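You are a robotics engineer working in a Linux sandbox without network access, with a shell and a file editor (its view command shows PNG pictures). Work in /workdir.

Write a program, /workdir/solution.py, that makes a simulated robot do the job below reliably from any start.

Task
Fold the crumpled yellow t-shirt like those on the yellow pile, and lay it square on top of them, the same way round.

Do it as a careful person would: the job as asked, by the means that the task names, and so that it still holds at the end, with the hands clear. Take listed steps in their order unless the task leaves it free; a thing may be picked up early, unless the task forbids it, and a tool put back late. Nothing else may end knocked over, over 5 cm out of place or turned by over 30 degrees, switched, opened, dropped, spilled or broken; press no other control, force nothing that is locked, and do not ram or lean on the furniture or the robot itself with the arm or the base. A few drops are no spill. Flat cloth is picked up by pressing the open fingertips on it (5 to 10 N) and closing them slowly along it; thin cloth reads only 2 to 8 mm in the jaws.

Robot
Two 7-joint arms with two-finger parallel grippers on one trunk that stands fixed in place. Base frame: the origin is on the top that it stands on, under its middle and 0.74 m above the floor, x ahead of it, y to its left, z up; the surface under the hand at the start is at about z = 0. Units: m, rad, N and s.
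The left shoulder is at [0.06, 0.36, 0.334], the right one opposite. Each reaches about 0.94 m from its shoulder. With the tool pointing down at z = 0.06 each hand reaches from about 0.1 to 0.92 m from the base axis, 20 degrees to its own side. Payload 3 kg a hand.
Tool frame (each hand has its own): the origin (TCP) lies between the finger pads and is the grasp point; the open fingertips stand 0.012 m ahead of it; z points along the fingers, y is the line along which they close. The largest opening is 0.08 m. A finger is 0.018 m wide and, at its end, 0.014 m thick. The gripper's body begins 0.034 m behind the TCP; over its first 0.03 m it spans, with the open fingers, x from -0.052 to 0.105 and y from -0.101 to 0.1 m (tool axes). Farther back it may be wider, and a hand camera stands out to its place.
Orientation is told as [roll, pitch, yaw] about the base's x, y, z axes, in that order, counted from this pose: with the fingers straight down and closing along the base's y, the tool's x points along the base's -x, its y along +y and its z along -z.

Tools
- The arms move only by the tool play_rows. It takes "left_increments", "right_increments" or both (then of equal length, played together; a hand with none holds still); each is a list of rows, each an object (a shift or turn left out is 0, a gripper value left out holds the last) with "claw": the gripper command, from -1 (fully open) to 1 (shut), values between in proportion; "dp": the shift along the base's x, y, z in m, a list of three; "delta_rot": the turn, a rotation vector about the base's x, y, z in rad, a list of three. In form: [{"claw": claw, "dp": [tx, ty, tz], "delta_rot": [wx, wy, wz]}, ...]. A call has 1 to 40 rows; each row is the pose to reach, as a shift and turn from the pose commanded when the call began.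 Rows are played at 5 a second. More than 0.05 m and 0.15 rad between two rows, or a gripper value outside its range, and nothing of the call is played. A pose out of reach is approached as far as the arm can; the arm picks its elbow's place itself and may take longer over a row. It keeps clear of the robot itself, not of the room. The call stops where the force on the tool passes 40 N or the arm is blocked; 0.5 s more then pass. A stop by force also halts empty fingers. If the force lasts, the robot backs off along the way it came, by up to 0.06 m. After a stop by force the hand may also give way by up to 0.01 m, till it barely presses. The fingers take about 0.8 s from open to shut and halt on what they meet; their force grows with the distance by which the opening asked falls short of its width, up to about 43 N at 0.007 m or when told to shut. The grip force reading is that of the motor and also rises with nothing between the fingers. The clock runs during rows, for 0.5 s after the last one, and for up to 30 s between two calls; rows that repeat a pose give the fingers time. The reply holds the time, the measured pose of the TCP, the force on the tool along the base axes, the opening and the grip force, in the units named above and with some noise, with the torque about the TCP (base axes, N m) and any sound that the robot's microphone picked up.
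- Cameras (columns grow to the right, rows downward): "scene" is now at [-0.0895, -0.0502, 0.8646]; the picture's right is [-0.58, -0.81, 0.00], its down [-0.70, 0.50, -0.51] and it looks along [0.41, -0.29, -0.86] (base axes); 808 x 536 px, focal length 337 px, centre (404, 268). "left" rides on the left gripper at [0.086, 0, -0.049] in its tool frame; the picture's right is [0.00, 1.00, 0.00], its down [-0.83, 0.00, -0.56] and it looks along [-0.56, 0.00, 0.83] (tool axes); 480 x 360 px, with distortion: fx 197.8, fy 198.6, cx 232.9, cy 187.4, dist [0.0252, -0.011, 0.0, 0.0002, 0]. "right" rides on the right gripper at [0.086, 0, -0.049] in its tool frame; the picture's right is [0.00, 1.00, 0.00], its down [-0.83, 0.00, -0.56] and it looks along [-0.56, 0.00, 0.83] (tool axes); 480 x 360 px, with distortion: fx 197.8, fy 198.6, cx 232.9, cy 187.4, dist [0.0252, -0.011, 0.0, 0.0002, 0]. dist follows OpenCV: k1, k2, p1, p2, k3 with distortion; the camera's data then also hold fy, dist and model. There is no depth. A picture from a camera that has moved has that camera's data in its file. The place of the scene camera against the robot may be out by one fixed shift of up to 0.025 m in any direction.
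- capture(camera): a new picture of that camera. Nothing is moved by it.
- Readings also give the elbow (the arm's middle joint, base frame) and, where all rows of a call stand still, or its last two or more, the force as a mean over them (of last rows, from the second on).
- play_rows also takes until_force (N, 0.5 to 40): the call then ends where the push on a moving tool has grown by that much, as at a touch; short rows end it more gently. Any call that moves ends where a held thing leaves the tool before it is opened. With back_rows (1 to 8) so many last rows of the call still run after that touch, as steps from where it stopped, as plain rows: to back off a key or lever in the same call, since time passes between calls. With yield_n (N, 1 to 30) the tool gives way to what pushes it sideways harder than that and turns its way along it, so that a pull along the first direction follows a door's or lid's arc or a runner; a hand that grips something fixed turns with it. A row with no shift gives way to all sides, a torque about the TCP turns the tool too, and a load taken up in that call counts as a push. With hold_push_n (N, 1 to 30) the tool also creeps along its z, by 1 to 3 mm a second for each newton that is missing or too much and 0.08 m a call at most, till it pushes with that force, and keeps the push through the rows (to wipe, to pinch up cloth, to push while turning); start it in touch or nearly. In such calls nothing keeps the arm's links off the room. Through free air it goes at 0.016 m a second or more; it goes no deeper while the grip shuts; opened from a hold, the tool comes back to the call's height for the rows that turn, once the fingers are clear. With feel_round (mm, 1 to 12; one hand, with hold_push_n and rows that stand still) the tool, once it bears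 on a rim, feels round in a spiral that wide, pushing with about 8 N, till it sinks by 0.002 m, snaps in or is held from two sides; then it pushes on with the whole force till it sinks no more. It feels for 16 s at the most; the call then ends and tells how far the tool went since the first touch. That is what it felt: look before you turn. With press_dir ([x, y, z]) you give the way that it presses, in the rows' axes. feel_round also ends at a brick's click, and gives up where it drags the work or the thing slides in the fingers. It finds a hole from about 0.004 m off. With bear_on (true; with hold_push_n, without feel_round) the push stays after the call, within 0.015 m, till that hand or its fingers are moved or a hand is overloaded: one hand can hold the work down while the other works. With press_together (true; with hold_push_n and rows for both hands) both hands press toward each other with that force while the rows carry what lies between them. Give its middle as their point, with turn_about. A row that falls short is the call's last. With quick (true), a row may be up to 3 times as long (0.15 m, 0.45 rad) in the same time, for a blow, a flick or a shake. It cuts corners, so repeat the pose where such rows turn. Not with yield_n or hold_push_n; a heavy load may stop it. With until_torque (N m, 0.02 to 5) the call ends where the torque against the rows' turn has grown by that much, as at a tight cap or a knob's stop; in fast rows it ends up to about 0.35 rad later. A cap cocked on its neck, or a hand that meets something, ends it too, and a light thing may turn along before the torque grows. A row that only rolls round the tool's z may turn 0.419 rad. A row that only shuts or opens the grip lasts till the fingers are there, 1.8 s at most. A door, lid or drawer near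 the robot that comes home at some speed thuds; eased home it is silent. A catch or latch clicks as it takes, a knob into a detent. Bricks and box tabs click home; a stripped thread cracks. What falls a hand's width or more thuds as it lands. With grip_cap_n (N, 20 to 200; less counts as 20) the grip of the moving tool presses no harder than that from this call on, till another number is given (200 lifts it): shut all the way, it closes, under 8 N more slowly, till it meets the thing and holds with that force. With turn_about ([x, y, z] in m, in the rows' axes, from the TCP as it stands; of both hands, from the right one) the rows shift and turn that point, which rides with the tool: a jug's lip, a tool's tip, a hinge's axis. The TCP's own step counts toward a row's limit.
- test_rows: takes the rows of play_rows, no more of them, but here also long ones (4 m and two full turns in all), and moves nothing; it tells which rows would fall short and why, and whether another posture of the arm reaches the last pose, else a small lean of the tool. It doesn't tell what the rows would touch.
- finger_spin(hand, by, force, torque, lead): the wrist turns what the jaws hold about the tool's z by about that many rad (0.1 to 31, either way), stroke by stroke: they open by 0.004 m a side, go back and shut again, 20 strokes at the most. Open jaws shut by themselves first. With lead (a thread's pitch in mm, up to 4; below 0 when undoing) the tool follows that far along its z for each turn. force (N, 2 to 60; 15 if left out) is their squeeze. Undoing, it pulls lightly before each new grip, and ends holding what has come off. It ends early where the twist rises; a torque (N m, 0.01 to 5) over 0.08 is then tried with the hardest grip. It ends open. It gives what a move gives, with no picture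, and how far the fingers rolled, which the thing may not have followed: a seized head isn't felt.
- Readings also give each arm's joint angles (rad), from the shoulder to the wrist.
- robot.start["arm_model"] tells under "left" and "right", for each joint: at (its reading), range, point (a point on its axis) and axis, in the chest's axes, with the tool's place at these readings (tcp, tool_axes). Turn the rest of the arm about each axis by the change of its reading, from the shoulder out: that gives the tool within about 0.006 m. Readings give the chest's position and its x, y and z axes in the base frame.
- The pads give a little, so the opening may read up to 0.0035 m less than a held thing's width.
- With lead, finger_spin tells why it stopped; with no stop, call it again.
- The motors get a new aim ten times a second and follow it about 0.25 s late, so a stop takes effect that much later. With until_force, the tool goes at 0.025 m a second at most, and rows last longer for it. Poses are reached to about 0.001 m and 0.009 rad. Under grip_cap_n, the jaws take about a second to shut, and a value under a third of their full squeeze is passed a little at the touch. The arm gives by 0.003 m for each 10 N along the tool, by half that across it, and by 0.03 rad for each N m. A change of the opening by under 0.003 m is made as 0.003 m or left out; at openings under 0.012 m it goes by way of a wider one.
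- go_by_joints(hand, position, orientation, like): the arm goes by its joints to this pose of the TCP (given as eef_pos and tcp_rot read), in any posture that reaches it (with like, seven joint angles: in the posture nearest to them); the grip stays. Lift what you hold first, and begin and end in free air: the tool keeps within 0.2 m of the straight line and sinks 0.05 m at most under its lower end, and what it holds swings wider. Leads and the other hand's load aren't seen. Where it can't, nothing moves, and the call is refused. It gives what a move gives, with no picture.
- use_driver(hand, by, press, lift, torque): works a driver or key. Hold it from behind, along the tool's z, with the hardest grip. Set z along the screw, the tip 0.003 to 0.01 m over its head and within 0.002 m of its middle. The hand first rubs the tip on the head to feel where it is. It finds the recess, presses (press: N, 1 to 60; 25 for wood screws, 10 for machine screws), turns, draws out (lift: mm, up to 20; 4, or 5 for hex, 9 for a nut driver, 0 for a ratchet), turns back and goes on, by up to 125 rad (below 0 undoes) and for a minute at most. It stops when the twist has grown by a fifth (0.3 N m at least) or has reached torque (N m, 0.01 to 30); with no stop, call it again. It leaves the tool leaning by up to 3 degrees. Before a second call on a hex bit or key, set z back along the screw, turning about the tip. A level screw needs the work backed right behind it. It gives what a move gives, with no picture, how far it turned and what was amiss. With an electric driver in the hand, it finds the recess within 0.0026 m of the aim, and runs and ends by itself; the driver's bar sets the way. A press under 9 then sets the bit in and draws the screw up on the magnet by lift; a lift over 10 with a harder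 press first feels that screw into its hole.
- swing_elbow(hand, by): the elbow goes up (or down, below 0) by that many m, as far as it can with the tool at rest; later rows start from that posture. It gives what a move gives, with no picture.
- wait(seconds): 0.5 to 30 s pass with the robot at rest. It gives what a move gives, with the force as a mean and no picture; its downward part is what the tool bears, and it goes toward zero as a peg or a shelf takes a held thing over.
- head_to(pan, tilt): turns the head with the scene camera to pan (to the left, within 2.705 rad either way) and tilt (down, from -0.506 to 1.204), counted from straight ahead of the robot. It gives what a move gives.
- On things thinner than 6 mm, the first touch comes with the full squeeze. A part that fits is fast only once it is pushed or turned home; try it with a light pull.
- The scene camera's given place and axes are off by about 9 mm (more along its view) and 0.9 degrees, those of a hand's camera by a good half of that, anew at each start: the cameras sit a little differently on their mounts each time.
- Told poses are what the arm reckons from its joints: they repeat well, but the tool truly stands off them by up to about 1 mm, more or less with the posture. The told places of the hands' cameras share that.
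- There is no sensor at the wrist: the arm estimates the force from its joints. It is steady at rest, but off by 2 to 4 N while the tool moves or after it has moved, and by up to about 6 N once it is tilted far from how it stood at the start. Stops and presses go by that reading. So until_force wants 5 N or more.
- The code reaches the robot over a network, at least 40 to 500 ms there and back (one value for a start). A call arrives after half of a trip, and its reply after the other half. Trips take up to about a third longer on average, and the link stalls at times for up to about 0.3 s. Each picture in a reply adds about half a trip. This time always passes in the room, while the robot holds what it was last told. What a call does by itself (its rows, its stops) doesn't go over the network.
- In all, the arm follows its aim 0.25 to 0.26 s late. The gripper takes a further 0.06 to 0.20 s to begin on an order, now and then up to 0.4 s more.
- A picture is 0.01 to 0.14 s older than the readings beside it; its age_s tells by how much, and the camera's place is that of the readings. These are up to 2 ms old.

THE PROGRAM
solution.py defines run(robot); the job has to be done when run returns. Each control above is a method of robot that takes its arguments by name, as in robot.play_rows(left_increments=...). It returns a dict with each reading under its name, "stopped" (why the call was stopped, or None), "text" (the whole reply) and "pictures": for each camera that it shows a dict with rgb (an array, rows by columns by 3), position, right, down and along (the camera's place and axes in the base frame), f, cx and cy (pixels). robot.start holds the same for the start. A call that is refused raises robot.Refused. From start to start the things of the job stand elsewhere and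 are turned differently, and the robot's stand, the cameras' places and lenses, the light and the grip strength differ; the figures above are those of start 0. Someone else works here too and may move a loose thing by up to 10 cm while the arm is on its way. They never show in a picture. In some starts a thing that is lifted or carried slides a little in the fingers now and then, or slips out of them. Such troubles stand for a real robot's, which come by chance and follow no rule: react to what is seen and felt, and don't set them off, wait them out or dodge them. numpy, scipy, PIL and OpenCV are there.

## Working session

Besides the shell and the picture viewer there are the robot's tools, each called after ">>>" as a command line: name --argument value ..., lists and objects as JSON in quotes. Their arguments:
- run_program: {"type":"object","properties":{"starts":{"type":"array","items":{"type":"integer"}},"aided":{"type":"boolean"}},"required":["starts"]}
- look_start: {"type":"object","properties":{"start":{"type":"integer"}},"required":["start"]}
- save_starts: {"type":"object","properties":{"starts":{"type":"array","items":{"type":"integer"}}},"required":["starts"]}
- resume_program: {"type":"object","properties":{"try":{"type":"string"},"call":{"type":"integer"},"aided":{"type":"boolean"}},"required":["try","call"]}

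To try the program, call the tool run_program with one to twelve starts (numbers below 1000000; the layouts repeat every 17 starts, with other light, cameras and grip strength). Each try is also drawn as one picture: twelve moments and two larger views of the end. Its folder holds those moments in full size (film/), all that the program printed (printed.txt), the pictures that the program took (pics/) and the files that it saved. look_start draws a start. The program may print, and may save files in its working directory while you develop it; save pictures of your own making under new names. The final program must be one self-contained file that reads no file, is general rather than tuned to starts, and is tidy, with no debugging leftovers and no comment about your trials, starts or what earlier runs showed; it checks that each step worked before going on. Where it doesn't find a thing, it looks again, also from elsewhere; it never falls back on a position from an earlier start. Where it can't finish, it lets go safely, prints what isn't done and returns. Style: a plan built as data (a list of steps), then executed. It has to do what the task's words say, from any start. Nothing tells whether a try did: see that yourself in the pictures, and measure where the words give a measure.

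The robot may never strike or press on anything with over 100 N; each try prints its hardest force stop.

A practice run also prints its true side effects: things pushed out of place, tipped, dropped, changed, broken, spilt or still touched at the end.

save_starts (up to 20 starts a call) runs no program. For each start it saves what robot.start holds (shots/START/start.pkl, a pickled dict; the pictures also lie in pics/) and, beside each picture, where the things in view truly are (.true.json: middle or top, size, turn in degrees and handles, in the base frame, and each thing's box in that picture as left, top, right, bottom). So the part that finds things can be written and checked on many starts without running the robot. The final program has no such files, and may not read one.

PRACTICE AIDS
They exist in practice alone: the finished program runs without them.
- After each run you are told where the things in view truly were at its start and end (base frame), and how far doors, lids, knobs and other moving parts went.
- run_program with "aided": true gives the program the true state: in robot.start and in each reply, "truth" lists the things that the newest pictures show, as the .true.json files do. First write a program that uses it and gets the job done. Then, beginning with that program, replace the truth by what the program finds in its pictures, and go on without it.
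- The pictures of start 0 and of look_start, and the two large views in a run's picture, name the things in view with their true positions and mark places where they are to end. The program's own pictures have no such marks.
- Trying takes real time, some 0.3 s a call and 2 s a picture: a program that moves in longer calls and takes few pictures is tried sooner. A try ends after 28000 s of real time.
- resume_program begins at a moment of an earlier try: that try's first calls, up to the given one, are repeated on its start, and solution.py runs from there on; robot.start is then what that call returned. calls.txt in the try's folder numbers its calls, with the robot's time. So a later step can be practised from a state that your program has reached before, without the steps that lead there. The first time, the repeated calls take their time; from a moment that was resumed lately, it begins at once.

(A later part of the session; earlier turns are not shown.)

```bash
cd /workdir && cat src/motion.py src/dev.py src/exp.py build.sh
```

```text
"""Opens out a crumpled t-shirt, folds it like those on the pile and lays it on top of them."""

import math
from collections import Counter, namedtuple

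import cv2
import numpy as np
from scipy import ndimage, optimize
from scipy.spatial.transform import Rotation

HANDS = ("left", "right")
OTHER = {"left": "right", "right": "left"}
SIDE = {"left": 1.0, "right": -1.0}
OUTWARD = np.array([1.0, 0.0])


class Setback(Exception):
    """Something isn't as the plan needs it."""


def require(condition, trouble):
    if not condition:
        raise Setback(trouble)


def hand_at(y):
    return "left" if y > 0 else "right"


def unit(vector):
    vector = np.asarray(vector, float)
    return vector / max(np.linalg.norm(vector), 1e-9)


def heading(vector):
    return math.atan2(vector[1], vector[0])


def direction(angle):
    return np.array([math.cos(angle), math.sin(angle)])


def across(vector):
    """The vector turned a quarter turn to the left."""
    return np.array([-vector[1], vector[0]])


def wrap(angle, middle=0.0, period=2 * math.pi):
    return middle + (angle - middle + period / 2) % period - period / 2


# ---------------------------------------------------------------- arms

SHOULDER = {"left": np.array([0.06, 0.36, 0.334]), "right": np.array([0.06, -0.36, 0.334])}
UPPER_ARM, FOREARM, ELBOW_OFFSET = 0.3266, 0.3928, 0.2554
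WRIST_BACK, WRIST_ASIDE = 0.207, 0.088
LEAST_WRIST_REACH = 0.245       # nearer to its shoulder, the arm swings its elbow round
MOST_WRIST_REACH = 0.70
MOST_BACK_TILT = 0.55           # of the upper arm: a wall stands close behind the robot
INWARD_YAW = {"left": -math.pi / 2, "right": math.pi / 2}
GRIPPER_BODY = np.array([[x, side * y, 0.034] for side in (1, -1)
                         for x, y in ((0.035, 0.1), (-0.035, 0.1), (0.052, 0.04), (-0.105, 0.04))])
RESTING_JOINTS = [0.17, -0.54, 0.0, 2.8, 0.0, 0.88, -1.4]
HELD_WIDTHS = (0.0006, 0.02)    # what shut jaws read with cloth between them
MAX_ROWS = 40
ROW_TIME = 0.2


class Pose(namedtuple("Pose", "xy z yaw lean")):
    """A tool pose: the fingers are tipped toward the level vector lean, by its length in rad."""

    def __new__(cls, xy, z, yaw, lean=(0.0, 0.0)):
        return super().__new__(cls, np.array(xy, float), float(z), float(yaw), np.array(lean, float))

    @property
    def position(self):
        return np.append(self.xy, self.z)

    @property
    def rotation(self):
        return Rotation.from_rotvec([self.lean[1], -self.lean[0], 0.0]) * Rotation.from_rotvec([0.0, 0.0, self.yaw])

    @classmethod
    def of(cls, position, rotation, near_yaw):
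        fingers = rotation.apply([0.0, 0.0, -1.0])
        lean = unit(fingers[:2]) * math.acos(np.clip(-fingers[2], -1, 1))
        yaw = (cls((0, 0), 0, 0, lean).rotation.inv() * rotation).as_rotvec()[2]
        return cls(position[:2], position[2], wrap(yaw, near_yaw), lean)

    def at(self, z):
        return Pose(self.xy, z, self.yaw, self.lean)

    def shifted(self, xy, z=0.0):
        return Pose(self.xy + xy, self.z + z, self.yaw, self.lean)

    def toward(self, goal, share):
        return Pose(*(here + share * (there - here) for here, there in zip(self, goal)))


def resting(hand):
    return Pose((0.40, 0.30 * SIDE[hand]), 0.26, INWARD_YAW[hand])


def arm_posture(hand, position, leans):
    """The wrist's distance from the shoulder and the upper arm's backward tilt, for each lean of the tool."""
    angle = np.linalg.norm(leans, axis=1, keepdims=True)
    back = np.column_stack([-leans * np.sinc(angle / math.pi), np.cos(angle)])
    flange = position + WRIST_BACK * back - SHOULDER[hand]
    aside = np.array([0.0, 0.0, 0.3]) - flange
    aside -= back * (aside * back).sum(1, keepdims=True)
    wrist = flange + WRIST_ASIDE * aside / np.linalg.norm(aside, axis=1, keepdims=True)
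    reach = np.linalg.norm(wrist, axis=1)
    spread = np.arccos(np.clip((UPPER_ARM ** 2 + reach ** 2 - FOREARM ** 2) / (2 * UPPER_ARM * reach), -1, 1))
    return reach, spread + ELBOW_OFFSET - np.arccos(wrist[:, 2] / reach)


def easiest(hand, position, leans):
    """The index of the first lean that suits the arm best."""
    reach, tilt = arm_posture(hand, position, leans)
    strain = np.max([0.0 * reach, LEAST_WRIST_REACH - reach, reach - MOST_WRIST_REACH, 0.3 * (tilt - MOST_BACK_TILT)], axis=0)
    return int(strain.argmin())


def eased(hand, pose):
    """The pose with its fingers tipped toward the robot as far as a cramped arm needs."""
    leans = pose.lean - np.outer(np.arange(0.0, 1.35, 0.005), OUTWARD)
    if arm_posture(hand, pose.position, leans[:1])[0][0] > MOST_WRIST_REACH:
        return pose
    return Pose(pose.xy, pose.z, pose.yaw, leans[easiest(hand, pose.position, leans)])


def with_tips_at(hand, pose, z, gap):
    """The pose raised or lowered till the lowest corner of its open fingertips is at height z."""
    corners = [[x, y, -0.012] for x in (0.009, -0.009) for y in (gap / 2 + 0.007, -gap / 2 - 0.007)]
    return pose.at(z - eased(hand, pose.at(z + 0.015)).rotation.apply(corners)[:, 2].min())


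class Arms:
    """Queues rows for both hands and plays them in as few calls as possible."""

    def __init__(self, robot):
        self.robot = robot
        self.state = robot.start
        self.table_edge = math.inf
        self.forget()

    def forget(self):
        """Drops the queue and goes on from where the hands are."""
        self.goal = {hand: self.measured(hand) for hand in HANDS}
        self.aim = dict(self.goal)
        self.queue = []

    def measured(self, hand):
        rotation = Rotation.from_euler("xyz", self.state[hand + "_tcp_rot"])
        return Pose.of(self.state[hand + "_eef_pos"], rotation, 0.7 * INWARD_YAW[hand])

    def holds(self, hand):
        return HELD_WIDTHS[0] < self.state[hand + "_width"] < HELD_WIDTHS[1]

    def fitted(self, hand, pose):
        """The pose as the arm can take it, with the gripper's body off the table."""
        pose = eased(hand, pose)
        body = pose.rotation.apply(GRIPPER_BODY)
        over_table = pose.xy[0] + body[:, 0] < self.table_edge + 0.02
        return pose.at(np.max(0.004 - body[over_table, 2], initial=pose.z))

    def to(self, goals, speed=0.24, rows=1, opening=None):
        """Queues a straight move; a speed over 0.25 m/s uses the robot's long rows."""
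        start, self.goal = self.goal, {**self.goal, **goals}

        def poses(share):
            return {hand: self.fitted(hand, start[hand].toward(self.goal[hand], share)) if hand in goals else before[hand]
                    for hand in HANDS}

        before = self.queue[-1][0] if self.queue else self.aim
        step = speed * ROW_TIME
        shares = np.linspace(0.0, 1.0, 13)
        path = [before] + [poses(share) for share in shares[1:]]
        cost = np.cumsum([0.0] + [1e-6 + max(
            max(np.linalg.norm(b[hand].position - a[hand].position) / step,
                (b[hand].rotation * a[hand].rotation.inv()).magnitude() / np.clip(2.2 * step, 0.1, 0.3))
            for hand in HANDS) for a, b in zip(path, path[1:])])
        rows = max(rows, math.ceil(cost[-1]))
        claws = {hand: float(np.clip(1.0 - gap / 0.04, -1.0, 1.0)) for hand, gap in (opening or {}).items()}
        for share in np.interp(np.arange(1, rows + 1) / rows * cost[-1], cost, shares):
            self.queue.append((poses(share), claws, speed > 0.25))
        return self

    def by(self, hands, xy=(0.0, 0.0), z=0.0, **how):
        return self.to({hand: self.goal[hand].shifted(xy, z) for hand in hands}, **how)

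    def rest(self, seconds, opening=None):
        return self.to({}, rows=max(1, round(seconds / ROW_TIME)), opening=opening)

    def rows_for(self, hand, part):
        aim, rows = self.aim[hand], []
        for poses, claws, _ in part:
            rows.append({"dp": (poses[hand].position - aim.position).tolist(),
                         "delta_rot": (poses[hand].rotation * aim.rotation.inv()).as_rotvec().tolist()})
            if hand in claws:
                rows[-1]["claw"] = claws[hand]
        return rows if any("claw" in row or np.abs(row["dp"] + row["delta_rot"]).max() > 1e-6 for row in rows) else None

    def play(self, **options):
        """Plays the queue; returns why it was stopped, or None."""
        queue, self.queue = self.queue, []
        for first in range(0, len(queue), MAX_ROWS):
            part = queue[first:first + MAX_ROWS]
            rows = {hand: self.rows_for(hand, part) for hand in HANDS}
            moving = [hand for hand in HANDS if rows[hand]]
            if not moving:
                self.state = self.robot.wait(seconds=max(0.5, ROW_TIME * len(part)))
                continue
            quick = {"quick": True} if any(row[2] for row in part) else {}
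            self.state = self.robot.play_rows(**{hand + "_increments": rows[hand] for hand in moving}, **quick, **options)
            astray = any(np.linalg.norm(part[-1][0][hand].position - self.measured(hand).position) > 0.015 for hand in moving)
            if self.state["stopped"] or astray:
                self.aim.update({hand: self.measured(hand) for hand in moving})
                self.goal = dict(self.aim)
                return self.state["stopped"] or "a hand fell short"
            self.aim.update({hand: part[-1][0][hand] for hand in moving})
        return None

    def go(self, holding=()):
        """Plays the queue, which has to run to its end with cloth still in the holding hands."""
        trouble = self.play()
        require(not trouble, trouble)
        require(all(self.holds(hand) for hand in holding), "the cloth slipped out of the fingers")

    def shut(self, hands, gap):
        """Shuts the jaws, going on where the push on the table halts them; tells whether they all hold cloth."""
        for _ in range(3):
            if not self.rest(0.2, dict.fromkeys(hands, gap / 2)).rest(0.2, dict.fromkeys(hands, 0.0)).play():
                break
        return all(self.holds(hand) for hand in hands)

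    def retire(self, hands):
        """Takes hands to their resting places, going by the joints where an elbow or a wrist has swung round."""
        self.to({hand: resting(hand) for hand in hands}, speed=0.5).play()
        require(not self.state["stopped"], self.state["stopped"])
        for hand in hands:
            pose, angles = resting(hand), self.state[hand + "_joint angles"]
            if abs(angles[2]) > 0.2 or abs(angles[4]) > 1.0 or np.linalg.norm(self.aim[hand].position - pose.position) > 0.015:
                self.state = self.robot.go_by_joints(hand=hand, position=pose.position.tolist(), orientation=[0.0, 0.0, pose.yaw],
                                                     like=RESTING_JOINTS)
                self.aim[hand] = self.goal[hand] = self.measured(hand)


# ================================================================ DEVELOPMENT WRAPPER (not part of the final build)
import os, re, pickle, time, traceback, functools
START = int(re.search(r'start(\d+)', os.getcwd()).group(1)) if 'start' in os.getcwd() else -1
np.set_printoptions(precision=4, suppress=True)
def log(*a):
    with open('log.txt', 'a') as f: _print(*a, file=f)
_print = print
def print(*a): _print(*a); log('!!', *a)
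class Log:
    def __init__(self, robot):
        self._r = robot; self.start = robot.start; self.Refused = robot.Refused; self.t0 = time.time(); self.n = 0; self.last = 0; self.clock = 0
    def __getattr__(self, name):
        f = getattr(self._r, name)
        def g(**kw):
            try: res = f(**kw)
            except self.Refused as e:
                self.n += 1; log(f'#{self.n} {name} REFUSED {e}'); raise
            self.n += 1
            if name != 'capture': self.last = self.n; self.clock = res.get('clock')
            s = f"#{self.n} {name} {kw.get('camera','')} real {time.time()-self.t0:.0f} clock {res.get('clock')} {res.get('stopped') or ''}"
            if 'clock' in res:
                for h in HANDS:
                    if name != 'play_rows' or h + '_increments' in kw:
                        s += f"\n      {h[0]} {res[h+'_eef_pos']} {res[h+'_tcp_rot']} F{res[h+'_ft_force']} w{res[h+'_width']} g{res[h+'_gripper_force']}"
                        s += f"\n        q{h[0]} {res[h+'_joint angles']}"
                extra = [l for l in res['text'].split('\n') if not l.startswith(('left', 'right', 'chest', 'clock', 'head'))]
                if extra: s += '\n      ' + str(extra)
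            log(s)
            return res
        return g
D = dict(n=0, rgb=None, im=None, step='', first=None)
def _cell(p): return ((np.asarray(p) - MAP_LOW) / CELL)[..., ::-1]
def _save():
    im = D['im'][::-1, ::-1].copy(); c = int(899 - _cell([0, D['y']])[0]); c = int(np.clip(c, 170, 730))
    im = im[20:290, c-170:c+170].copy()
    cv2.putText(im, f"{START}/{D['n']} {D['step']}", (2, 12), 0, .42, (0, 255, 255)); cv2.putText(im, D['text'], (2, 264), 0, .42, (0, 255, 255))
    cv2.imwrite(f"dbg{D['n']:02d}.png", im)
def draw(rgb, mask=None, y=0.0):
    D['im'] = np.clip(rgb, 0, 255).astype(np.uint8)[..., ::-1].copy(); D['n'] += 1; D['text'] = ''; D['y'] = y
    if mask is not None: D['im'][grow(mask, CELL) & ~mask] = (255, 0, 255)
    _save()
def mark(pts=(), lines=(), text=''):
    for l in lines: cv2.polylines(D['im'], [np.round(_cell(l)).astype(np.int32)], True, (0, 255, 0), 1)
    for p in pts: cv2.circle(D['im'], tuple(int(v) for v in _cell(p)), 2, (0, 0, 255), -1)
    D['text'] += text + ' '; _save()
    if text: log('  >', text)
def after(owner, name):
    def deco(hook):
        f = owner[name] if isinstance(owner, dict) else getattr(owner, name)
        @functools.wraps(f)
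        def g(*a, **k):
            r = f(*a, **k); hook(r, *a, **k); return r
        owner.__setitem__(name, g) if isinstance(owner, dict) else setattr(owner, name, g)
    return deco
G = globals()
@after(View, 'map')
def _(r, *a):
    D['rgb'] = r.rgb
    if D['first'] is None: D['first'] = r.rgb
_look = Job.look
def look(self, *a, **k):
    D['first'] = None; r = _look(self, *a, **k); draw(D['first'], r.cloth, float(MAP_XY[r.cloth][:, 1].mean())); return r
Job.look = look
@after(G, 'fit_drape')
def _(r, *a):
    if r[0] is not None: mark(lines=[r[0].on_table(along_outline(CUT, 0.01))], text=f'e{r[1]:.4f}')
@after(G, 'first_fold')
def _(r, job): mark(text=f'{r[0].round(3)} bow {r[1]:.3f} oh {outline_of(job.sight.cloth)[:, 0].max() - job.edge:.3f}')
@after(Job, 'measure')
def _(r, *a): mark(lines=[r[0].corners()], text=f'{r[0].length:.3f}x{r[0].width:.3f} +{r[1]:.3f} -{r[2]:.3f} {math.degrees(heading(r[0].axis)):.1f}'); log('   centre', r[0].centre)
@after(G, 'calibrate')
def _(r, *a): log('  > agreeing', r[1])
@after(G, 'search_folded_shirt')
def _(r, job, z, places):
    draw(D['rgb'], None, r[1].centre[1]); mark(lines=[(job.pile or r[1]).corners() if job.on_pile else r[1].corners()], text=f'{r[1].centre.round(3)} {math.degrees(heading(r[1].axis)):.1f} sea {math.degrees(heading(r[2])):.1f}')
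_pinch = pinch
def pinch(job, poses, *a, **k):
    mark([p.xy for p in poses.values()]); return _pinch(job, poses, *a, **k)
def _wrap(step):
    def action(job):
        D['step'] = step.action.__name__; log(f'== {step.action.__name__} after call {job.robot.last} clock {job.robot.clock}')
        pickle.dump(({k: v for k, v in job.__dict__.items() if k not in ('robot', 'arms', 'sight', 'drape', 'pile', 'frame')},
                     {k: getattr(job, k) and tuple(getattr(job, k)) for k in ('sight', 'pile', 'frame')}, job.drape and job.drape.values, job.edge), open(f'job_{job.robot.last:03d}_{D["step"]}.pkl', 'wb'))
        if job.mounts: pickle.dump(job.mounts, open('mounts.pkl', 'wb'))
        if D['step'] in STOP_AT: raise SystemExit
        step.action(job)
    return action
def load_job(robot, path):
    job = Job(Log(robot)); plain, tuples, drape, job.arms.table_edge = pickle.load(open('/workdir/runs/' + path, 'rb')); job.__dict__.update(plain)
    for k, c in (('sight', Sight), ('pile', Frame), ('frame', Frame)): setattr(job, k, tuples[k] and c(*tuples[k]))
    job.drape = None if drape is None else Drape(drape); draw(np.zeros(MAP_SHAPE + (3,)))
    return job
def wrapped(plan, first=None):
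    w = {s.action: _wrap(s) for s in plan}; steps = [Step(s.name, w[s.action], [w[f] for f in s.fallbacks]) for s in plan]
    if first: steps.insert(0, Step('jump', lambda job: require(False, 'jump'), [w[G[first]]]))
    return steps
RESUME, STOP_AT, PATIENCE, FIRST = None, (), 4, None
def run(robot):
    try:
        if RESUME:
            job = load_job(robot, RESUME); first = FIRST or re.search(r'job_\d+_(\w+)\.pkl', RESUME).group(1); pd = G['put_down']
            G['put_down'] = lambda job: G.__setitem__('put_down', pd)
        else: job, first = Job(Log(robot)), None
        undone = execute(job, wrapped(PLAN, first), PATIENCE) + execute(job, wrapped(WIND_UP), 3)
        print('undone', undone)
    except SystemExit: pass
    except Exception: log(traceback.format_exc()); raise
def probe(job, label):
    arms = job.arms; part, arms.queue = arms.queue[:40], []; arms.goal = dict(arms.aim)
    rows = {h + '_increments': r for h in HANDS for r in [arms.rows_for(h, part)] if r}
    try: t = job.robot._r.test_rows(**rows)['text']
    except Exception as e: t = 'REFUSED ' + str(e)
    log('PROBE', label, len(part), t.replace('\n', ' | ')[:420]); return t
PATIENCE = 5
cd /workdir && cat src/motion.py src/vision.py src/shirt.py src/job.py > solution.py
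[ "$1" = final ] || cat src/dev.py src/exp.py >> solution.py
```

```bash
cd /workdir && cat src/vision.py src/shirt.py
```

```text
# ---------------------------------------------------------------- pictures and maps

CELL = 0.002
MAP_LOW = np.array([-0.02, -0.80])
MAP_SHAPE = (320, 900)
MAP_XY = MAP_LOW + CELL * np.stack(np.indices(MAP_SHAPE), axis=-1)


def disc(radius):
    size = 2 * round(radius / CELL) + 1
    return cv2.getStructuringElement(cv2.MORPH_ELLIPSE, (size, size))


def grow(mask, radius):
    return cv2.dilate(mask.astype(np.uint8), disc(radius)) > 0


def shrink(mask, radius):
    return cv2.erode(mask.astype(np.uint8), disc(radius)) > 0


def blobs(mask, least_area):
    """The connected parts of a mask, largest first."""
    count, labels, stats, _ = cv2.connectedComponentsWithStats(mask.astype(np.uint8))
    order = sorted(range(1, count), key=lambda k: -stats[k, cv2.CC_STAT_AREA])
    return [labels == k for k in order if stats[k, cv2.CC_STAT_AREA] * CELL ** 2 >= least_area]


def area_of(mask):
    return float(mask.sum()) * CELL ** 2


def paint(polygon):
    mask = np.zeros(MAP_SHAPE, np.uint8)
    cells = (np.asarray(polygon) - MAP_LOW) / CELL
    cv2.fillPoly(mask, [np.round(8 * cells[:, ::-1]).astype(np.int32)], 1, shift=3)
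    return mask > 0


def sample(field, points):
    cells = (np.asarray(points) - MAP_LOW) / CELL
    return ndimage.map_coordinates(field, np.moveaxis(cells, -1, 0), order=1, mode="nearest")


def outline_of(mask):
    contours, _ = cv2.findContours(mask.astype(np.uint8), cv2.RETR_EXTERNAL, cv2.CHAIN_APPROX_NONE)
    return MAP_LOW + CELL * max(contours, key=len)[:, 0, ::-1]


def tips_of(mask):
    """The outline of a mask, and how blunt it is at each point: 0.25 at a square corner, 0.5 on a straight edge."""
    outline, kernel = outline_of(mask), disc(0.03).astype(np.float32)
    return outline, sample(cv2.filter2D(mask.astype(np.float32), -1, kernel / kernel.sum()), outline)


def tip_axis(mask, tip):
    xy = MAP_XY[mask]
    return unit(tip - xy[np.linalg.norm(xy - tip, axis=1) < 0.04].mean(0))


def edge_near(mask, point, out, reach=0.04):
    """Where a line through the point leaves the mask in the direction out."""
    steps = np.arange(-reach, reach, 0.0005)
    inside = sample(cv2.GaussianBlur(mask.astype(np.float32), (0, 0), 1.0), point + np.outer(steps, out)) > 0.5
    leaving = steps[:-1][inside[:-1] & ~inside[1:]]
    require(len(leaving), "an edge of the shirt isn't where it should be")
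    return point + leaving[np.abs(leaving).argmin()] * out


class Frame(namedtuple("Frame", "centre axis length width")):
    """A level rectangle whose length lies along axis."""

    def point(self, along, aside=0.0):
        return self.centre + along * self.axis + aside * across(self.axis)

    def corners(self, margin=0.0):
        return np.array([self.point(along * (self.length / 2 + margin), aside * (self.width / 2 + margin))
                         for along, aside in ((1, 1), (1, -1), (-1, -1), (-1, 1))])

    def outside(self, points):
        """How far points lie outside; below 0 inside."""
        local = (points - self.centre) @ np.column_stack([self.axis, across(self.axis)])
        return (np.abs(local) - [self.length / 2, self.width / 2]).max(-1)


def fit_frame(mask, toward):
    """The rectangle that most of a mask's outline follows, with its axis near a given direction."""
    outline = outline_of(mask)
    centre, _, degrees = cv2.minAreaRect(outline.astype(np.float32))
    angle = wrap(math.radians(degrees), heading(toward), math.pi / 2)
    sizes = [np.ptp(outline @ direction(angle + turn)) for turn in (0.0, math.pi / 2)]

    def frame_for(values):
        return Frame(values[:2], direction(values[2]), *values[3:])

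    return frame_for(optimize.least_squares(lambda values: frame_for(values).outside(outline) + CELL / 2, [*centre, angle, *sizes],
                                            loss="soft_l1", f_scale=0.002, x_scale=[1, 1, 8, 1, 1]).x)


class View:
    """One picture with its camera; mount is the camera's error (shift, turn) in its own axes."""

    def __init__(self, name, picture, mount=np.zeros(6)):
        self.name, self.picture = name, picture
        told = np.column_stack([picture["right"], picture["down"], picture["along"]])
        self.axes = told @ Rotation.from_rotvec(mount[3:]).as_matrix()
        self.place = np.asarray(picture["position"], float) + told @ mount[:3]
        self.focal = np.array([picture["f"], picture.get("fy", picture["f"])])
        self.centre = np.array([picture["cx"], picture["cy"]])
        self.radial = picture.get("dist", [0.0, 0.0])[:2]

    def swell(self, ray):
        square = np.minimum((ray ** 2).sum(-1, keepdims=True), 3.0)
        return 1.0 + self.radial[0] * square + self.radial[1] * square ** 2

    def pixels(self, xy, z):
        local = (xy - self.place[:2]) @ self.axes[:2] + (z - self.place[2]) * self.axes[2]
        ray = local[..., :2] / np.maximum(local[..., 2:], 1e-3)
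        return self.centre + self.focal * ray * self.swell(ray)

    def ground(self, pixels, z):
        seen = ray = (pixels - self.centre) / self.focal
        for _ in range(3):
            ray = seen / self.swell(ray)
        sight = ray @ self.axes[:, :2].T + self.axes[:, 2]
        return self.place[:2] + sight[..., :2] * (z - self.place[2]) / sight[..., 2:]

    def map(self, z):
        """The picture redrawn from above on a level plane."""
        return Colours(self.picture["rgb"], self.pixels(MAP_XY, z))


def chroma(rgb):
    log = np.log(rgb + 8.0)
    return log[..., 0] - log[..., 1], log[..., 2] - log[..., 1], log.mean(-1)


class Colours:
    """A picture sampled at a grid of pixels and sorted by colour, measured against the table's blue."""

    def __init__(self, rgb, pixels):
        rgb = cv2.GaussianBlur(rgb.astype(np.float32), (0, 0), 0.6)
        red, blue, _ = chroma(rgb[::3, ::3])
        bluish = (blue - red > 0.25) & (blue > 0.1)
        usable = bluish.sum() > 200
        table_red, table_blue = (np.median(red[bluish]), np.median(blue[bluish])) if usable else (-0.18, 0.25)
        pixels = pixels.astype(np.float32)
        self.seen = ((pixels > 1) & (pixels < np.array(rgb.shape[1::-1]) - 2)).all(-1)
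        self.rgb = cv2.remap(rgb, pixels[..., 0], pixels[..., 1], cv2.INTER_LINEAR)
        red, blue, self.light = chroma(self.rgb)
        red, blue = red - table_red, blue - table_blue
        off_grey = red + 0.7 * blue
        self.table = self.seen & (np.abs(off_grey) < 0.08) & (blue > -0.11)
        self.yellow = self.seen & (blue < -0.5) & ((red > 0.08) | (self.rgb[..., 0] > 245)) & (off_grey < -0.11)
        self.sun = self.seen & (red > 0.45) & (blue < -0.7) & (red + blue > -0.33)
        self.sea = self.seen & (off_grey < -0.11) & (red < 0.03) & (blue > -0.3)
        self.floor = self.seen & (off_grey > 0.12) & (blue > -0.58)
        self.cloth = self.seen & ((off_grey < -0.11) | (blue < -0.7) & (red > 0.3))

    def prints(self):
        """The middle of each whole sun that is printed on a shirt, with the direction from it to the sea below."""
        for sun in blobs(self.sun, 0.0008):
            middle = MAP_XY[sun].mean(0)
            for sea in blobs(self.sea & grow(sun, 0.09), 0.002)[:1]:
                yield middle, unit(MAP_XY[sea].mean(0) - middle)

    def grain(self):
        """The table's fine mottling, and where it is clearly visible."""
        weight = shrink(cv2.medianBlur(self.table.astype(np.uint8), 5), 0.008).astype(np.float32)

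        def smooth(sigma):
            return cv2.GaussianBlur(self.light * weight, (0, 0), sigma) / (cv2.GaussianBlur(weight, (0, 0), sigma) + 1e-4)

        return np.clip(smooth(1.2) - smooth(4.0), -0.012, 0.012) * weight, weight


def match_grain(first, second, reach):
    """Pairs of map points at which two maps show the same patch of table."""
    (grain_a, weight_a), (grain_b, weight_b) = first, second
    half, pairs = 22, []
    edge = half + reach
    grain_b = np.pad(grain_b, edge)
    cover = cv2.blur(weight_a * weight_b, (2 * half + 1, 2 * half + 1))
    for i in range(half, MAP_SHAPE[0] - half, half):
        for j in range(half, MAP_SHAPE[1] - half, half):
            if cover[i, j] < 0.7:
                continue
            score = cv2.matchTemplate(grain_b[i:i + 2 * edge + 1, j:j + 2 * edge + 1],
                                      grain_a[i - half:i + half + 1, j - half:j + half + 1], cv2.TM_CCOEFF_NORMED)
            r, c = np.unravel_index(score.argmax(), score.shape)
            if score[r, c] < 0.35 or not (0 < r < 2 * reach and 0 < c < 2 * reach):
                continue
            fine = [0.5 * (before - after) / (before - 2 * peak + after - 1e-9)
                    for before, peak, after in (score[r - 1:r + 2, c], score[r, c - 1:c + 2])]
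            pairs.append([MAP_XY[i, j], MAP_XY[i, j] + CELL * (np.array([r, c]) + fine - reach)])
    return np.array(pairs).reshape(-1, 2, 2)


def calibrate(shots):
    """Finds the mount errors under which all pictures show the table's grain at the same places."""
    names = ("scene",) + HANDS
    spread = np.array([[0.015] * 3 + [0.012] * 3] + [[0.004] * 3 + [0.007] * 3] * 2)
    mounts = np.zeros((3, 6))

    def views_for(values):
        return [View(name, picture, values[names.index(name)]) for name, picture in shots]

    def gaps(values, matches):
        views = views_for(values)
        return np.concatenate([views[a].ground(pixels_a, 0.0) - views[b].ground(pixels_b, 0.0)
                               for a, b, pixels_a, pixels_b in matches])

    def misfit(scaled, matches, slack):
        gap = gaps(scaled.reshape(3, 6) * spread, matches) / slack
        return np.concatenate([(gap / np.sqrt(1.0 + (gap ** 2).sum(1, keepdims=True) / 4.0)).ravel(), scaled])

    agreeing = 0
    for reach, slacks in ((30, (0.02, 0.008, 0.003)), (5, (0.0015,))):
        views = views_for(mounts)
        grains = [view.map(0.0).grain() for view in views]
        matches = []
        for b in range(len(views)):
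            for a in range(b):
                if views[a].name != "scene" or views[b].name != "scene":
                    pairs = match_grain(grains[a], grains[b], reach)
                    matches.append((a, b, views[a].pixels(pairs[:, 0], 0.0), views[b].pixels(pairs[:, 1], 0.0)))
        for slack in slacks:
            mounts = spread * optimize.least_squares(misfit, (mounts / spread).ravel(), args=(matches, slack),
                                                     max_nfev=15).x.reshape(3, 6)
        agreeing = int((np.linalg.norm(gaps(mounts, matches), axis=1) < 0.003).sum())
    return dict(zip(names, mounts)), agreeing


# ---------------------------------------------------------------- the shirt's cut

# Points of the flat shirt are (down from the neck line, across from the middle), in m.
HALF_CUT = [(0.010, 0.0), (0.0, 0.054), (0.055, 0.155), (0.115, 0.250), (0.197, 0.203), (0.182, 0.158), (0.420, 0.152)]
CUT = np.array(HALF_CUT + [(down, -side) for down, side in HALF_CUT[:0:-1]])
CUT_LOW, CUT_CELL = np.array([-0.2, -0.45]), 0.001


def cut_distances():
    inside = np.zeros((820, 900), np.uint8)
    cv2.fillPoly(inside, [np.round((CUT - CUT_LOW) / CUT_CELL)[:, ::-1].astype(np.int32)], 1)
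    return CUT_CELL * (ndimage.distance_transform_edt(1 - inside) - ndimage.distance_transform_edt(inside))


CUT_DISTANCE = cut_distances()


def outside_cut(points):
    """How far points of the shirt's plane lie outside its outline; below 0 inside."""
    cells = np.moveaxis((points - CUT_LOW) / CUT_CELL, -1, 0)
    return ndimage.map_coordinates(CUT_DISTANCE, cells, order=1, mode="nearest")


def along_outline(polygon, step):
    ends = np.roll(polygon, -1, axis=0)
    return np.vstack([np.linspace(a, b, max(1, round(np.linalg.norm(b - a) / step)), endpoint=False)
                      for a, b in zip(polygon, ends)])


class Drape:
    """The shirt lying doubled: its crease as (x, y, heading) on the table and as (down, across, heading) in the cut.

    On the table the cloth lies to the left of the crease."""

    def __init__(self, values):
        self.values = np.asarray(values, float)
        self.table_axes, self.cut_axes = (np.array([direction(angle), across(direction(angle))]) for angle in self.values[2::3])

    def in_crease(self, points):
        """Points of the cut as (along the crease, to its left)."""
        return (np.asarray(points) - self.values[3:5]) @ self.cut_axes.T

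    def on_table(self, points):
        local = self.in_crease(points)
        return self.values[:2] + np.stack([local[..., 0], np.abs(local[..., 1])], -1) @ self.table_axes

    def in_cut(self, xy, half):
        return self.values[3:5] + ((xy - self.values[:2]) @ self.table_axes.T * [1.0, half]) @ self.cut_axes

    def outside(self, xy):
        within = np.minimum(outside_cut(self.in_cut(xy, 1.0)), outside_cut(self.in_cut(xy, -1.0)))
        return np.maximum(within, (self.values[:2] - xy) @ self.table_axes[1])


def drapes_between(ends, toward):
    """The drapes that a shirt can have which was held by its outline at two points and lies toward a third."""
    middle, along, span = (ends[0] + ends[1]) / 2, unit(ends[0] - ends[1]), np.linalg.norm(ends[0] - ends[1])
    along = along * np.sign((toward - middle) @ across(along))
    edge = along_outline(CUT, 0.02)
    return [Drape([*middle, heading(along), *((a + b) / 2), heading(a - b) + turn])
            for a in edge[edge[:, 1] >= 0] for b in edge for turn in (0.0, math.pi)
            if -0.005 < np.linalg.norm(a - b) - span < 0.06]


def drape_with(points, xy):
    """The drape whose crease lies clear of the shirt, and which has two points of its cut near two of the table."""
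    turn = heading(xy[0] - xy[1]) - heading(points[0] - points[1])
    return Drape([*(xy.mean(0) - 0.35 * direction(turn + math.pi / 2)), turn, *(points.mean(0) - [0.0, 0.35]), 0.0])


def fit_drape(cloth, bare, guesses):
    """The drape near one of the guesses that best explains cloth and bare table, and its mean error in m."""
    rim = MAP_XY[cloth & ~shrink(cloth, CELL) & grow(bare, 0.008)]
    known = ((cloth | bare) & grow(cloth, 0.12))[::4, ::4]
    xy, covered = MAP_XY[::4, ::4][known], cloth[::4, ::4][known]

    def changed(drape, by):
        return Drape(drape.values + [*(by[0] * drape.table_axes[1]), *by[1:]])

    def mismatch(drape):
        return np.count_nonzero((drape.outside(xy) < 0) != covered)

    def gaps(by, guess):
        drape = changed(guess, by)
        outside = drape.outside(xy)
        return np.concatenate([drape.outside(rim), np.where((outside < 0) != covered, outside, 0.0)])

    if not guesses or len(rim) < 50:
        return None, math.inf
    best, guess = min(((optimize.least_squares(gaps, np.zeros(5), args=(guess,), loss="soft_l1", f_scale=0.004,
                                               x_scale=[0.01, 0.05, 0.01, 0.01, 0.05], max_nfev=25), guess)
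                       for guess in sorted(guesses, key=mismatch)[:8]), key=lambda fit: fit[0].cost)
    return changed(guess, best.x), float(np.abs(best.fun).sum() / len(rim))
```

```bash
cd /workdir && sed -n 325,435p src/job.py
```

```text
    arms.to(apart(0.13, 0.035), speed=0.15).to(apart(CREASE_DEPTH, 0.022, 0.3), speed=0.12).rest(0.2).go(HANDS)
    ends = [arms.aim[hand].xy for hand in HANDS]
    arms.rest(0.2, dict.fromkeys(HANDS, 0.04)).to({hand: arms.goal[hand].at(0.10) for hand in HANDS})
    job.arms.retire(HANDS)
    job.measure_drape(drapes_between(ends, ends[0] + OUTWARD))


def pinch_pair(job, xy):
    """Pinches two points, one with each hand, with the jaws closing across the line between them."""
    xy = xy[np.argsort(-xy[:, 1])]
    along = unit(xy[0] - xy[1])
    pinch(job, {hand: pinch_pose(hand, point, across(along), INWARD_YAW[hand] + heading(along) - math.pi / 2)
                for hand, point in zip(HANDS, xy)})


def free_points(job, points):
    """Where points of the cut lie, if they are on the table with no other part of the shirt on or under them; else None."""
    drape = job.drape
    if not drape:
        return None
    from_crease, xy = drape.in_crease(points)[:, 1], drape.on_table(points)
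    half = np.sign(from_crease[0])
    if (half * from_crease).min() < 0.04 or outside_cut(drape.in_cut(xy, -half)).min() < 0.012 or xy[:, 0].max() > job.edge - 0.015:
        return None
    return xy


def lay_flat(job):
    """Hangs the shirt by its shoulders and lays it down along the table."""
    arms, side = job.arms, SIDE[job.near]
    xy = free_points(job, SHOULDERS)
    require(xy is not None, "the shoulders don't lie free")
    pinch_pair(job, xy)
    half, x = np.linalg.norm(xy[0] - xy[1]) / 2 + 0.003, max(0.325, job.edge - 0.165)
    leans = {job.near: np.array([-0.5, -0.3 * side]), OTHER[job.near]: np.array([0.0, 0.15 * side])}

    def turned(share, x, y, z):
        turn = -1.5 * side * share
        return {hand: Pose((x, y * side) + SIDE[hand] * half * direction(math.pi / 2 + turn), z, INWARD_YAW[hand] + turn,
                           share * leans[hand]) for hand in HANDS}

    job.drape = None
    arms.by(HANDS, z=0.08, speed=0.4).to(turned(0.5, 0.42, 0.0, 0.44), speed=0.4).rest(0.4).go(HANDS)
    arms.to(turned(0.75, 0.39, 0.09, 0.44), speed=0.3).to(turned(1.0, x + 0.01, 0.18, 0.42), speed=0.3).rest(0.6)
    arms.to(turned(1.0, x, -0.15, 0.09)).to(turned(1.0, x, -0.22, 0.024), speed=0.12).rest(0.2).go(HANDS)
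    held = np.array([arms.aim[hand].xy for hand in HANDS])
    arms.rest(0.2, dict.fromkeys(HANDS, 0.04)).by(HANDS, z=0.10).to(turned(0.5, 0.40, -0.1, 0.22), speed=0.5)
    job.arms.retire(HANDS)
    job.measure_drape([drape_with(SHOULDERS, held[::way]) for way in (1, -1)])


def put_down(job):
    """Lets go, first bringing cloth that is held off the table back over it."""
    arms = job.arms
    arms.forget()
    holding = [hand for hand in HANDS if arms.holds(hand)]
    if any(arms.goal[hand].z > 0.035 or arms.goal[hand].xy[0] > job.edge for hand in holding):
        middle = np.mean([arms.goal[hand].xy for hand in holding], axis=0)
        sides = {hand: SIDE[hand] * max(0.1, np.linalg.norm(arms.goal[hand].xy - middle)) for hand in holding}
        idle = {hand: resting(hand).shifted((0.0, 0.25 * SIDE[hand])) for hand in HANDS if hand not in holding}
        arms.by(HANDS, z=0.05, speed=0.15).to(idle, speed=0.5).play()
        arms.to({hand: arms.goal[hand].at(0.42) for hand in holding}).play()
        for inside, z in ((0.1, 0.42), (0.12, 0.25), (0.24, 0.05)):
            arms.to({hand: Pose((job.edge - inside, y), z, INWARD_YAW[hand]) for hand, y in sides.items()}).rest(0.2).play()
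        job.drape = job.frame = None
    arms.rest(0.4, dict.fromkeys(HANDS, 0.05)).play()
    arms.to({hand: pose.at(max(pose.z, 0.16)) for hand, pose in arms.goal.items()}).play()
    job.arms.retire(HANDS)


# ---------------------------------------------------------------- folding

FOLD_LINE = 0.094               # of each side fold from the shirt's middle
CREASE_DEPTH = 0.30             # with the first fold this far inside the table's edge, the other sleeve juts over it
HEM_GRIP, SHOULDER_GRIP = 0.408, 0.039
LAID_HEIGHT = 0.014
OVERHANG = 0.042


def fold_line_grips(job):
    """The ends of the outer side fold's line, at the hem and at the shoulder."""
    require(job.drape, "the shirt doesn't lie flat")
    lines = [np.array([[HEM_GRIP, side * FOLD_LINE], [SHOULDER_GRIP, side * (FOLD_LINE + 0.008)]]) for side in (1, -1)]
    xy = free_points(job, max(lines, key=lambda points: job.drape.on_table(points)[:, 0].sum()))
    require(xy is not None, "the shirt doesn't lie open at a fold line")
    down = unit(xy[0] - xy[1])
    xy[0] = edge_near(job.sight.cloth, xy[0], down) - 0.013 * down
    return xy


def first_fold(job):
    """How far the crease lies from the shirt's middle at the hem and at the shoulder, and how much it bows."""
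    drape = job.drape
    start, along = drape.values[3:5], drape.cut_axes[0]
    ends = np.array([start + along * (down - start[0]) / along[0] for down in (HEM_GRIP, SHOULDER_GRIP)])
    out = drape.table_axes[1]
    crease = [edge_near(job.sight.cloth, xy, -out) @ out for xy in np.linspace(*drape.on_table(ends), 9)[1:-1]]
    return ends[:, 1] * np.sign(start[1]), float(np.ptp(crease))


def first_fold_is_good(job):
    if job.drape_error > 0.008 or area_of(job.sight.printed) > 0.0003 or abs(job.drape.cut_axes[0, 0]) < 0.98:
        return False
    offsets, bow = first_fold(job)
    overhang = outline_of(job.sight.cloth)[:, 0].max() - job.edge
    return np.abs(offsets - FOLD_LINE).max() < 0.016 and bow < 0.012 and overhang > 0.012


def fold_first_side(job):
    """Drapes the shirt by the ends of a side fold's line, turning it over each time, till it lies true and face down."""
    for _ in range(3):
```

```bash
cd /workdir && python tools/t_end.py 044_start35 044_start36 044_start49; ls tools; cat tools/t_end.py; cat tools/dbg.py; nproc; free -g
```

```text
044_start35 beyond pile: near 0.005 far -0.005 right 0.008 left 0.006 own 0.224 x 0.196 stray 0.004 print [ 0.006 -0.001] 2.2
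044_start36 beyond pile: near 0.002 far -0.005 right 0.006 left 0.010 own 0.222 x 0.201 stray 0.002 print [0.019 0.004] 2.7
044_start36 beyond pile: near 0.002 far -0.005 right 0.006 left 0.010 own 0.222 x 0.201 stray 0.002 print [0.018 0.004] 2.4
044_start36 beyond pile: near -0.004 far -0.002 right 0.013 left 0.010 own 0.218 x 0.206 stray 0.004 print [ 0.018 -0.005] -1.6
044_start49 beyond pile: near -0.004 far -0.003 right 0.004 left 0.007 own 0.216 x 0.194 stray 0.002 print [0.015 0.001] -0.8
dbg.py
dry.py
fake.py
hem.py
hem2.py
kin.py
lg.sh
qdata.py
show.py
t_cal.py
t_end.py
t_fit.py
t_grip.py
t_pile.py
t_sun.py
vis.py
widths.py
zoom.py
import sys,pickle,glob,re; sys.path.insert(0,'/workdir/tools')
from vis import *
for f in ('motion','vision','shirt','job'): exec(open(f'/workdir/src/{f}.py').read())
ims=[]
for r in sys.argv[1:]:
    for pk in sorted(glob.glob(f'/workdir/runs/{r}/job_*_check_pile.pkl')):
        plain,t,_,_=pickle.load(open(pk,'rb')); pile=Frame(*t['pile']); n=int(re.search(r'job_(\d+)',pk).group(1))
        log=open(f'/workdir/runs/{r}/log.txt').read(); k=log[:log.index(f'== check_pile after call {n} ')].count('capture left')
        f=sorted(glob.glob(f'/workdir/runs/{r}/pics/*_left.png')); f=f[len(f)-log.count('capture left')+k]
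        v=View('left',load(f),plain['mounts']['left']); top=plain['pile_top']
        laid,sea=folded_shirt(v,top+LAID_HEIGHT); m=v.map(top+0.006)
        cloth=blobs(ndimage.binary_fill_holes(m.cloth&paint(pile.corners(0.1))),0.0)[0]; o=outline_of(cloth)
        loc=(o-pile.centre)@np.column_stack([pile.axis,across(pile.axis)]); own=fit_frame(cloth,pile.axis)
        print(r,'beyond pile: near %.3f far %.3f right %.3f left %.3f'%(-loc[:,0].min()-.1145,loc[:,0].max()-.1145,-loc[:,1].min()-.0945,loc[:,1].max()-.0945),
              'own %.3f x %.3f stray %.3f'%(own.length,own.width,own.outside(o).max()), 'print',laid and (laid.centre-pile.centre).round(3), laid and round(math.degrees(heading(sea)-heading(plain['pile_print'])),1))
        xs=np.arange(.16,-.16,-.0008); ys=np.arange(.14,-.14,-.0008); G=pile.centre+xs[:,None,None]*pile.axis+ys[None,:,None]*across(pile.axis)
        uv=v.pixels(G,top+.006).astype(np.float32); im=cv2.remap(np.ascontiguousarray(v.picture['rgb'][...,::-1]),uv[...,0],uv[...,1],cv2.INTER_CUBIC)
        for mg,c in((0,(0,160,0)),(.015,(0,0,255))): cv2.rectangle(im,(int((.14-.0945-mg)/.0008),int((.16-.1145-mg)/.0008)),(int((.14+.0945+mg)/.0008),int((.16+.1145+mg)/.0008)),c,1)
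        cv2.putText(im,f'{r} #{n}',(4,14),0,.5,(0,255,255)); ims.append(im)
cv2.imwrite('/workdir/pics/o.png',tile(ims,min(5,len(ims))))
import sys,glob
sys.path.insert(0,'/workdir/tools')
from vis import *
import re,os; os.system('rm -f /workdir/pics/o.png')
n=int(sys.argv[1]); only=[int(x) for x in sys.argv[2].split(',')] if len(sys.argv)>2 and sys.argv[2]!='-' else None
lo=int(sys.argv[3]) if len(sys.argv)>3 else 0; hi=int(sys.argv[4]) if len(sys.argv)>4 else 999
runs=sorted(glob.glob(f'/workdir/runs/{n:03d}_*'),key=lambda r:int(re.search(r'start(\d+)',r).group(1)))
ims=[]
for r in runs:
    if only and int(re.search(r'start(\d+)',r).group(1)) not in only: continue
    fs=sorted(glob.glob(r+'/dbg*.png'))[lo:hi]
    for f in fs:
        im=cv2.imread(f)
        if im.shape[1]==900:
            t=im[:20,195:575].copy(); im=im[:270,335:715].copy(); im[-20:]=t
        ims.append(im)
im=tile(ims,max(1,min(len(ims),1900//max(i.shape[1] for i in ims))))
cv2.imwrite('/workdir/pics/o.png',im)
2
               total        used        free      shared  buff/cache   available
Mem:               3           0           3           0           0           3
Swap:              0           0           0
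```

View /workdir/pics/o.png

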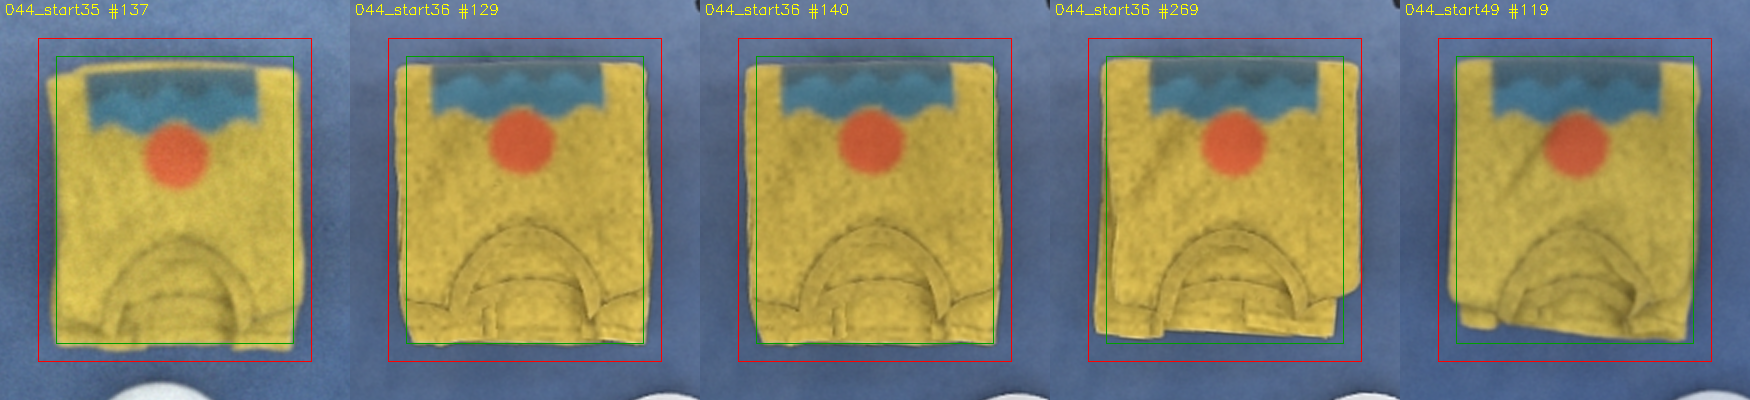

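```bash
cd /workdir && cat tools/vis.py tools/zoom.py tools/lg.sh; grep -n "^==\|^  >\|^!!" runs/044_start36/log.txt | head -90
```

```text
import cv2, numpy as np, pickle, json
def project(cam, P):
    P=np.asarray(P,float); d=P-np.asarray(cam['position'])
    z=d@np.asarray(cam['along']); x=d@np.asarray(cam['right'])/z; y=d@np.asarray(cam['down'])/z
    if 'dist' in cam:
        k1,k2,p1,p2,k3=cam['dist']; r2=x*x+y*y; r2c=np.minimum(r2,3.0)
        k=1+k1*r2c+k2*r2c**2+k3*r2c**3
        x,y=x*k+2*p1*x*y+p2*(r2+2*x*x), y*k+p1*(r2+2*y*y)+2*p2*x*y
    u=cam['cx']+cam['f']*x; v=cam['cy']+cam.get('fy',cam['f'])*y
    u=np.where(z>0.01,u,-1e4)
    return np.stack([u,v],-1)
def ortho(cam, xr=(-0.35,0.55), yr=(-0.9,0.9), res=0.002, z=0.0, grid=True):
    xs=np.arange(xr[1],xr[0],-res); ys=np.arange(yr[1],yr[0],-res)
    X,Y=np.meshgrid(xs,ys,indexing='ij')
    uv=project(cam,np.stack([X,Y,X*0+z],-1)).astype(np.float32)
    im=cv2.remap(np.ascontiguousarray(cam['rgb'][...,::-1]),uv[...,0],uv[...,1],cv2.INTER_CUBIC)
    if grid:
        o=im.copy()
        for x in np.arange(np.ceil(xr[0]*10),np.floor(xr[1]*10)+1)/10:
            r=int(round((xr[1]-x)/res)); cv2.line(o,(0,r),(im.shape[1],r),(255,255,255),1); cv2.putText(im,f'{x:.1f}',(2,r-2),0,.4,(255,255,255));cv2.putText(o,f'{x:.1f}',(2,r-2),0,.4,(255,255,255))
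        for y in np.arange(np.ceil(yr[0]*10),np.floor(yr[1]*10)+1)/10:
            c=int(round((yr[1]-y)/res)); cv2.line(o,(c,0),(c,im.shape[0]),(255,255,255),1); cv2.putText(im,f'{y:.1f}',(c+2,12),0,.4,(255,255,255));cv2.putText(o,f'{y:.1f}',(c+2,12),0,.4,(255,255,255))
        im=cv2.addWeighted(im,.75,o,.25,0)
    return im
def load(png):
    c=json.load(open(png[:-4]+'.json')); c['rgb']=cv2.imread(png)[...,::-1]; return c
def tile(ims,n):
    h=max(i.shape[0] for i in ims); w=max(i.shape[1] for i in ims)
    ims=[cv2.copyMakeBorder(i,0,h-i.shape[0],0,w-i.shape[1],0) for i in ims]
    while len(ims)%n: ims.append(ims[0]*0)
    return np.vstack([np.hstack(ims[k:k+n]) for k in range(0,len(ims),n)])
# zoom.py MOUNTRUN z xlo xhi ylo yhi png...  -> calibrated top views with a grid
import sys,pickle,glob; sys.path.insert(0,'/workdir/tools')
from vis import *
exec(open('/workdir/src/motion.py').read()); exec(open('/workdir/src/vision.py').read())
def top(png,mounts,z,xr,yr,res=0.001):
    n=png[:-4].split('_')[-1]; pic=load(png); v=View(n,pic,mounts[n])
    xs=np.arange(xr[1],xr[0],-res); ys=np.arange(yr[1],yr[0],-res)
    uv=v.pixels(np.stack(np.meshgrid(xs,ys,indexing='ij'),-1),z).astype(np.float32)
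    im=cv2.remap(np.ascontiguousarray(pic['rgb'][...,::-1]),uv[...,0],uv[...,1],cv2.INTER_CUBIC); o=im.copy()
    for x in np.arange(np.ceil(xr[0]*20),np.floor(xr[1]*20)+1)/20:
        r=int(round((xr[1]-x)/res)); cv2.line(o,(0,r),(im.shape[1],r),(255,255,255),1)
        for I in (im,o): cv2.putText(I,f'{x:.2f}',(2,r-2),0,.4,(255,255,255))
    for y in np.arange(np.ceil(yr[0]*20),np.floor(yr[1]*20)+1)/20:
        c=int(round((yr[1]-y)/res)); cv2.line(o,(c,0),(c,im.shape[0]),(255,255,255),1)
        for I in (im,o): cv2.putText(I,f'{y:.2f}',(c+2,12),0,.35,(255,255,255))
    im=cv2.addWeighted(im,.85,o,.15,0); cv2.putText(im,'/'.join(png.split('/')[-3::2]),(40,im.shape[0]-8),0,.5,(0,255,255))
    return im
if __name__=='__main__':
    a=sys.argv; z,x0,x1,y0,y1=map(float,a[2:7])
    ims=[top(p,pickle.load(open((f'/workdir/runs/{a[1]}' if a[1]!='-' else p.split('/pics')[0])+'/mounts.pkl','rb')),z,(x0,x1),(y0,y1)) for p in a[7:]]
    im=tile(ims,min(len(ims),max(1,1900//ims[0].shape[1])))
    cv2.imwrite('/workdir/pics/o.png',im)
grep -v " T \[" /workdir/runs/$1/log.txt | grep -v "  q[lr] " | grep -v "^#.*capture" | grep -v "\['stops so far[^']*'\]" | cut -c1-220
1:== survey after call 0 clock 0
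22:  > agreeing 585
23:== find_pile after call 5 clock 6.3
28:  > [0.305 0.603] 1.1 sea 5.2
33:== take_off_pile after call 11 clock 12.8
34:== make_room after call 11 clock 12.8
43:== open_out after call 14 clock 17.1
52:!! Couldn't open the shirt out: a hand fell short
66:== open_out after call 21 clock 25.8
121:  > e0.0056
178:  > e0.0032
179:== lay_flat after call 54 clock 113.9
222:  > e0.0055
223:== fold_first_side after call 63 clock 138.4
268:  > e0.0051
319:  > e0.0058
320:  > [0.099 0.088] bow 0.002 oh 0.016
321:== fold_second_side after call 82 clock 194.1
371:== check_strip after call 94 clock 224.3
373:  > 0.432x0.191 +0.009 -0.010 89.7
375:== shift_strip after call 94 clock 224.3
376:== fold_hem after call 94 clock 224.3
421:== check_bundle after call 104 clock 252.6
423:  > 0.211x0.198 +0.004 -0.008 -90.7
425:== slide_to_edge after call 104 clock 252.6
446:  > 0.211x0.192 +0.002 -0.009 -1.1
448:== fetch_pile after call 110 clock 265.3
454:  > [0.305 0.603] 1.2 sea 2.8
468:  > [0.307 0.504] 3.7 sea 5.2
473:== lay_on_pile after call 118 clock 284.1
475:  > 0.211x0.192 +0.002 -0.009 -1.1
513:== smooth_collar after call 125 clock 306.7
530:== check_pile after call 129 clock 316.0
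536:  > [0.325 0.508] 4.6 sea 7.9
537:!! Couldn't check the pile: the shirt doesn't lie square on the pile
568:== smooth_collar after call 136 clock 326.3
585:== check_pile after call 140 clock 335.6
591:  > [0.325 0.508] 4.7 sea 7.6
592:!! Couldn't check the pile: the shirt doesn't lie square on the pile
611:== take_off_pile after call 145 clock 343.0
668:== make_room after call 157 clock 372.0
674:  > [0.306 0.504] 3.7 sea 5.2
679:== open_out after call 160 clock 378.0
745:  > e0.0124
814:  > e0.0096
883:  > e0.0032
884:== lay_flat after call 209 clock 505.8
929:  > e0.0062
930:== fold_first_side after call 218 clock 531.4
981:  > e0.0054
982:  > [0.082 0.096] bow 0.005 oh 0.018
983:== fold_second_side after call 228 clock 558.9
1023:== check_strip after call 238 clock 586.4
1025:  > 0.429x0.191 +0.011 -0.009 88.7
1027:== shift_strip after call 238 clock 586.4
1028:== fold_hem after call 238 clock 586.4
1073:== check_bundle after call 248 clock 614.5
1075:  > 0.210x0.202 +0.012 -0.011 -92.2
1077:== slide_to_edge after call 248 clock 614.5
1098:  > 0.210x0.196 +0.006 -0.010 -1.5
1100:== fetch_pile after call 254 clock 627.1
1106:  > [0.306 0.504] 3.7 sea 5.1
1111:== lay_on_pile after call 258 clock 632.6
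1113:  > 0.210x0.196 +0.006 -0.009 -1.4
1151:== smooth_collar after call 265 clock 659.6
1168:== check_pile after call 269 clock 669.6
1174:  > [0.324 0.499] 2.9 sea 3.6
1175:== return_pile after call 270 clock 671.7
1183:  > [0.324 0.499] 2.9 sea 3.5
1197:  > [0.307 0.603] 4.2 sea 4.8
1198:== clear_hands after call 276 clock 686.8
1215:!! undone []
```

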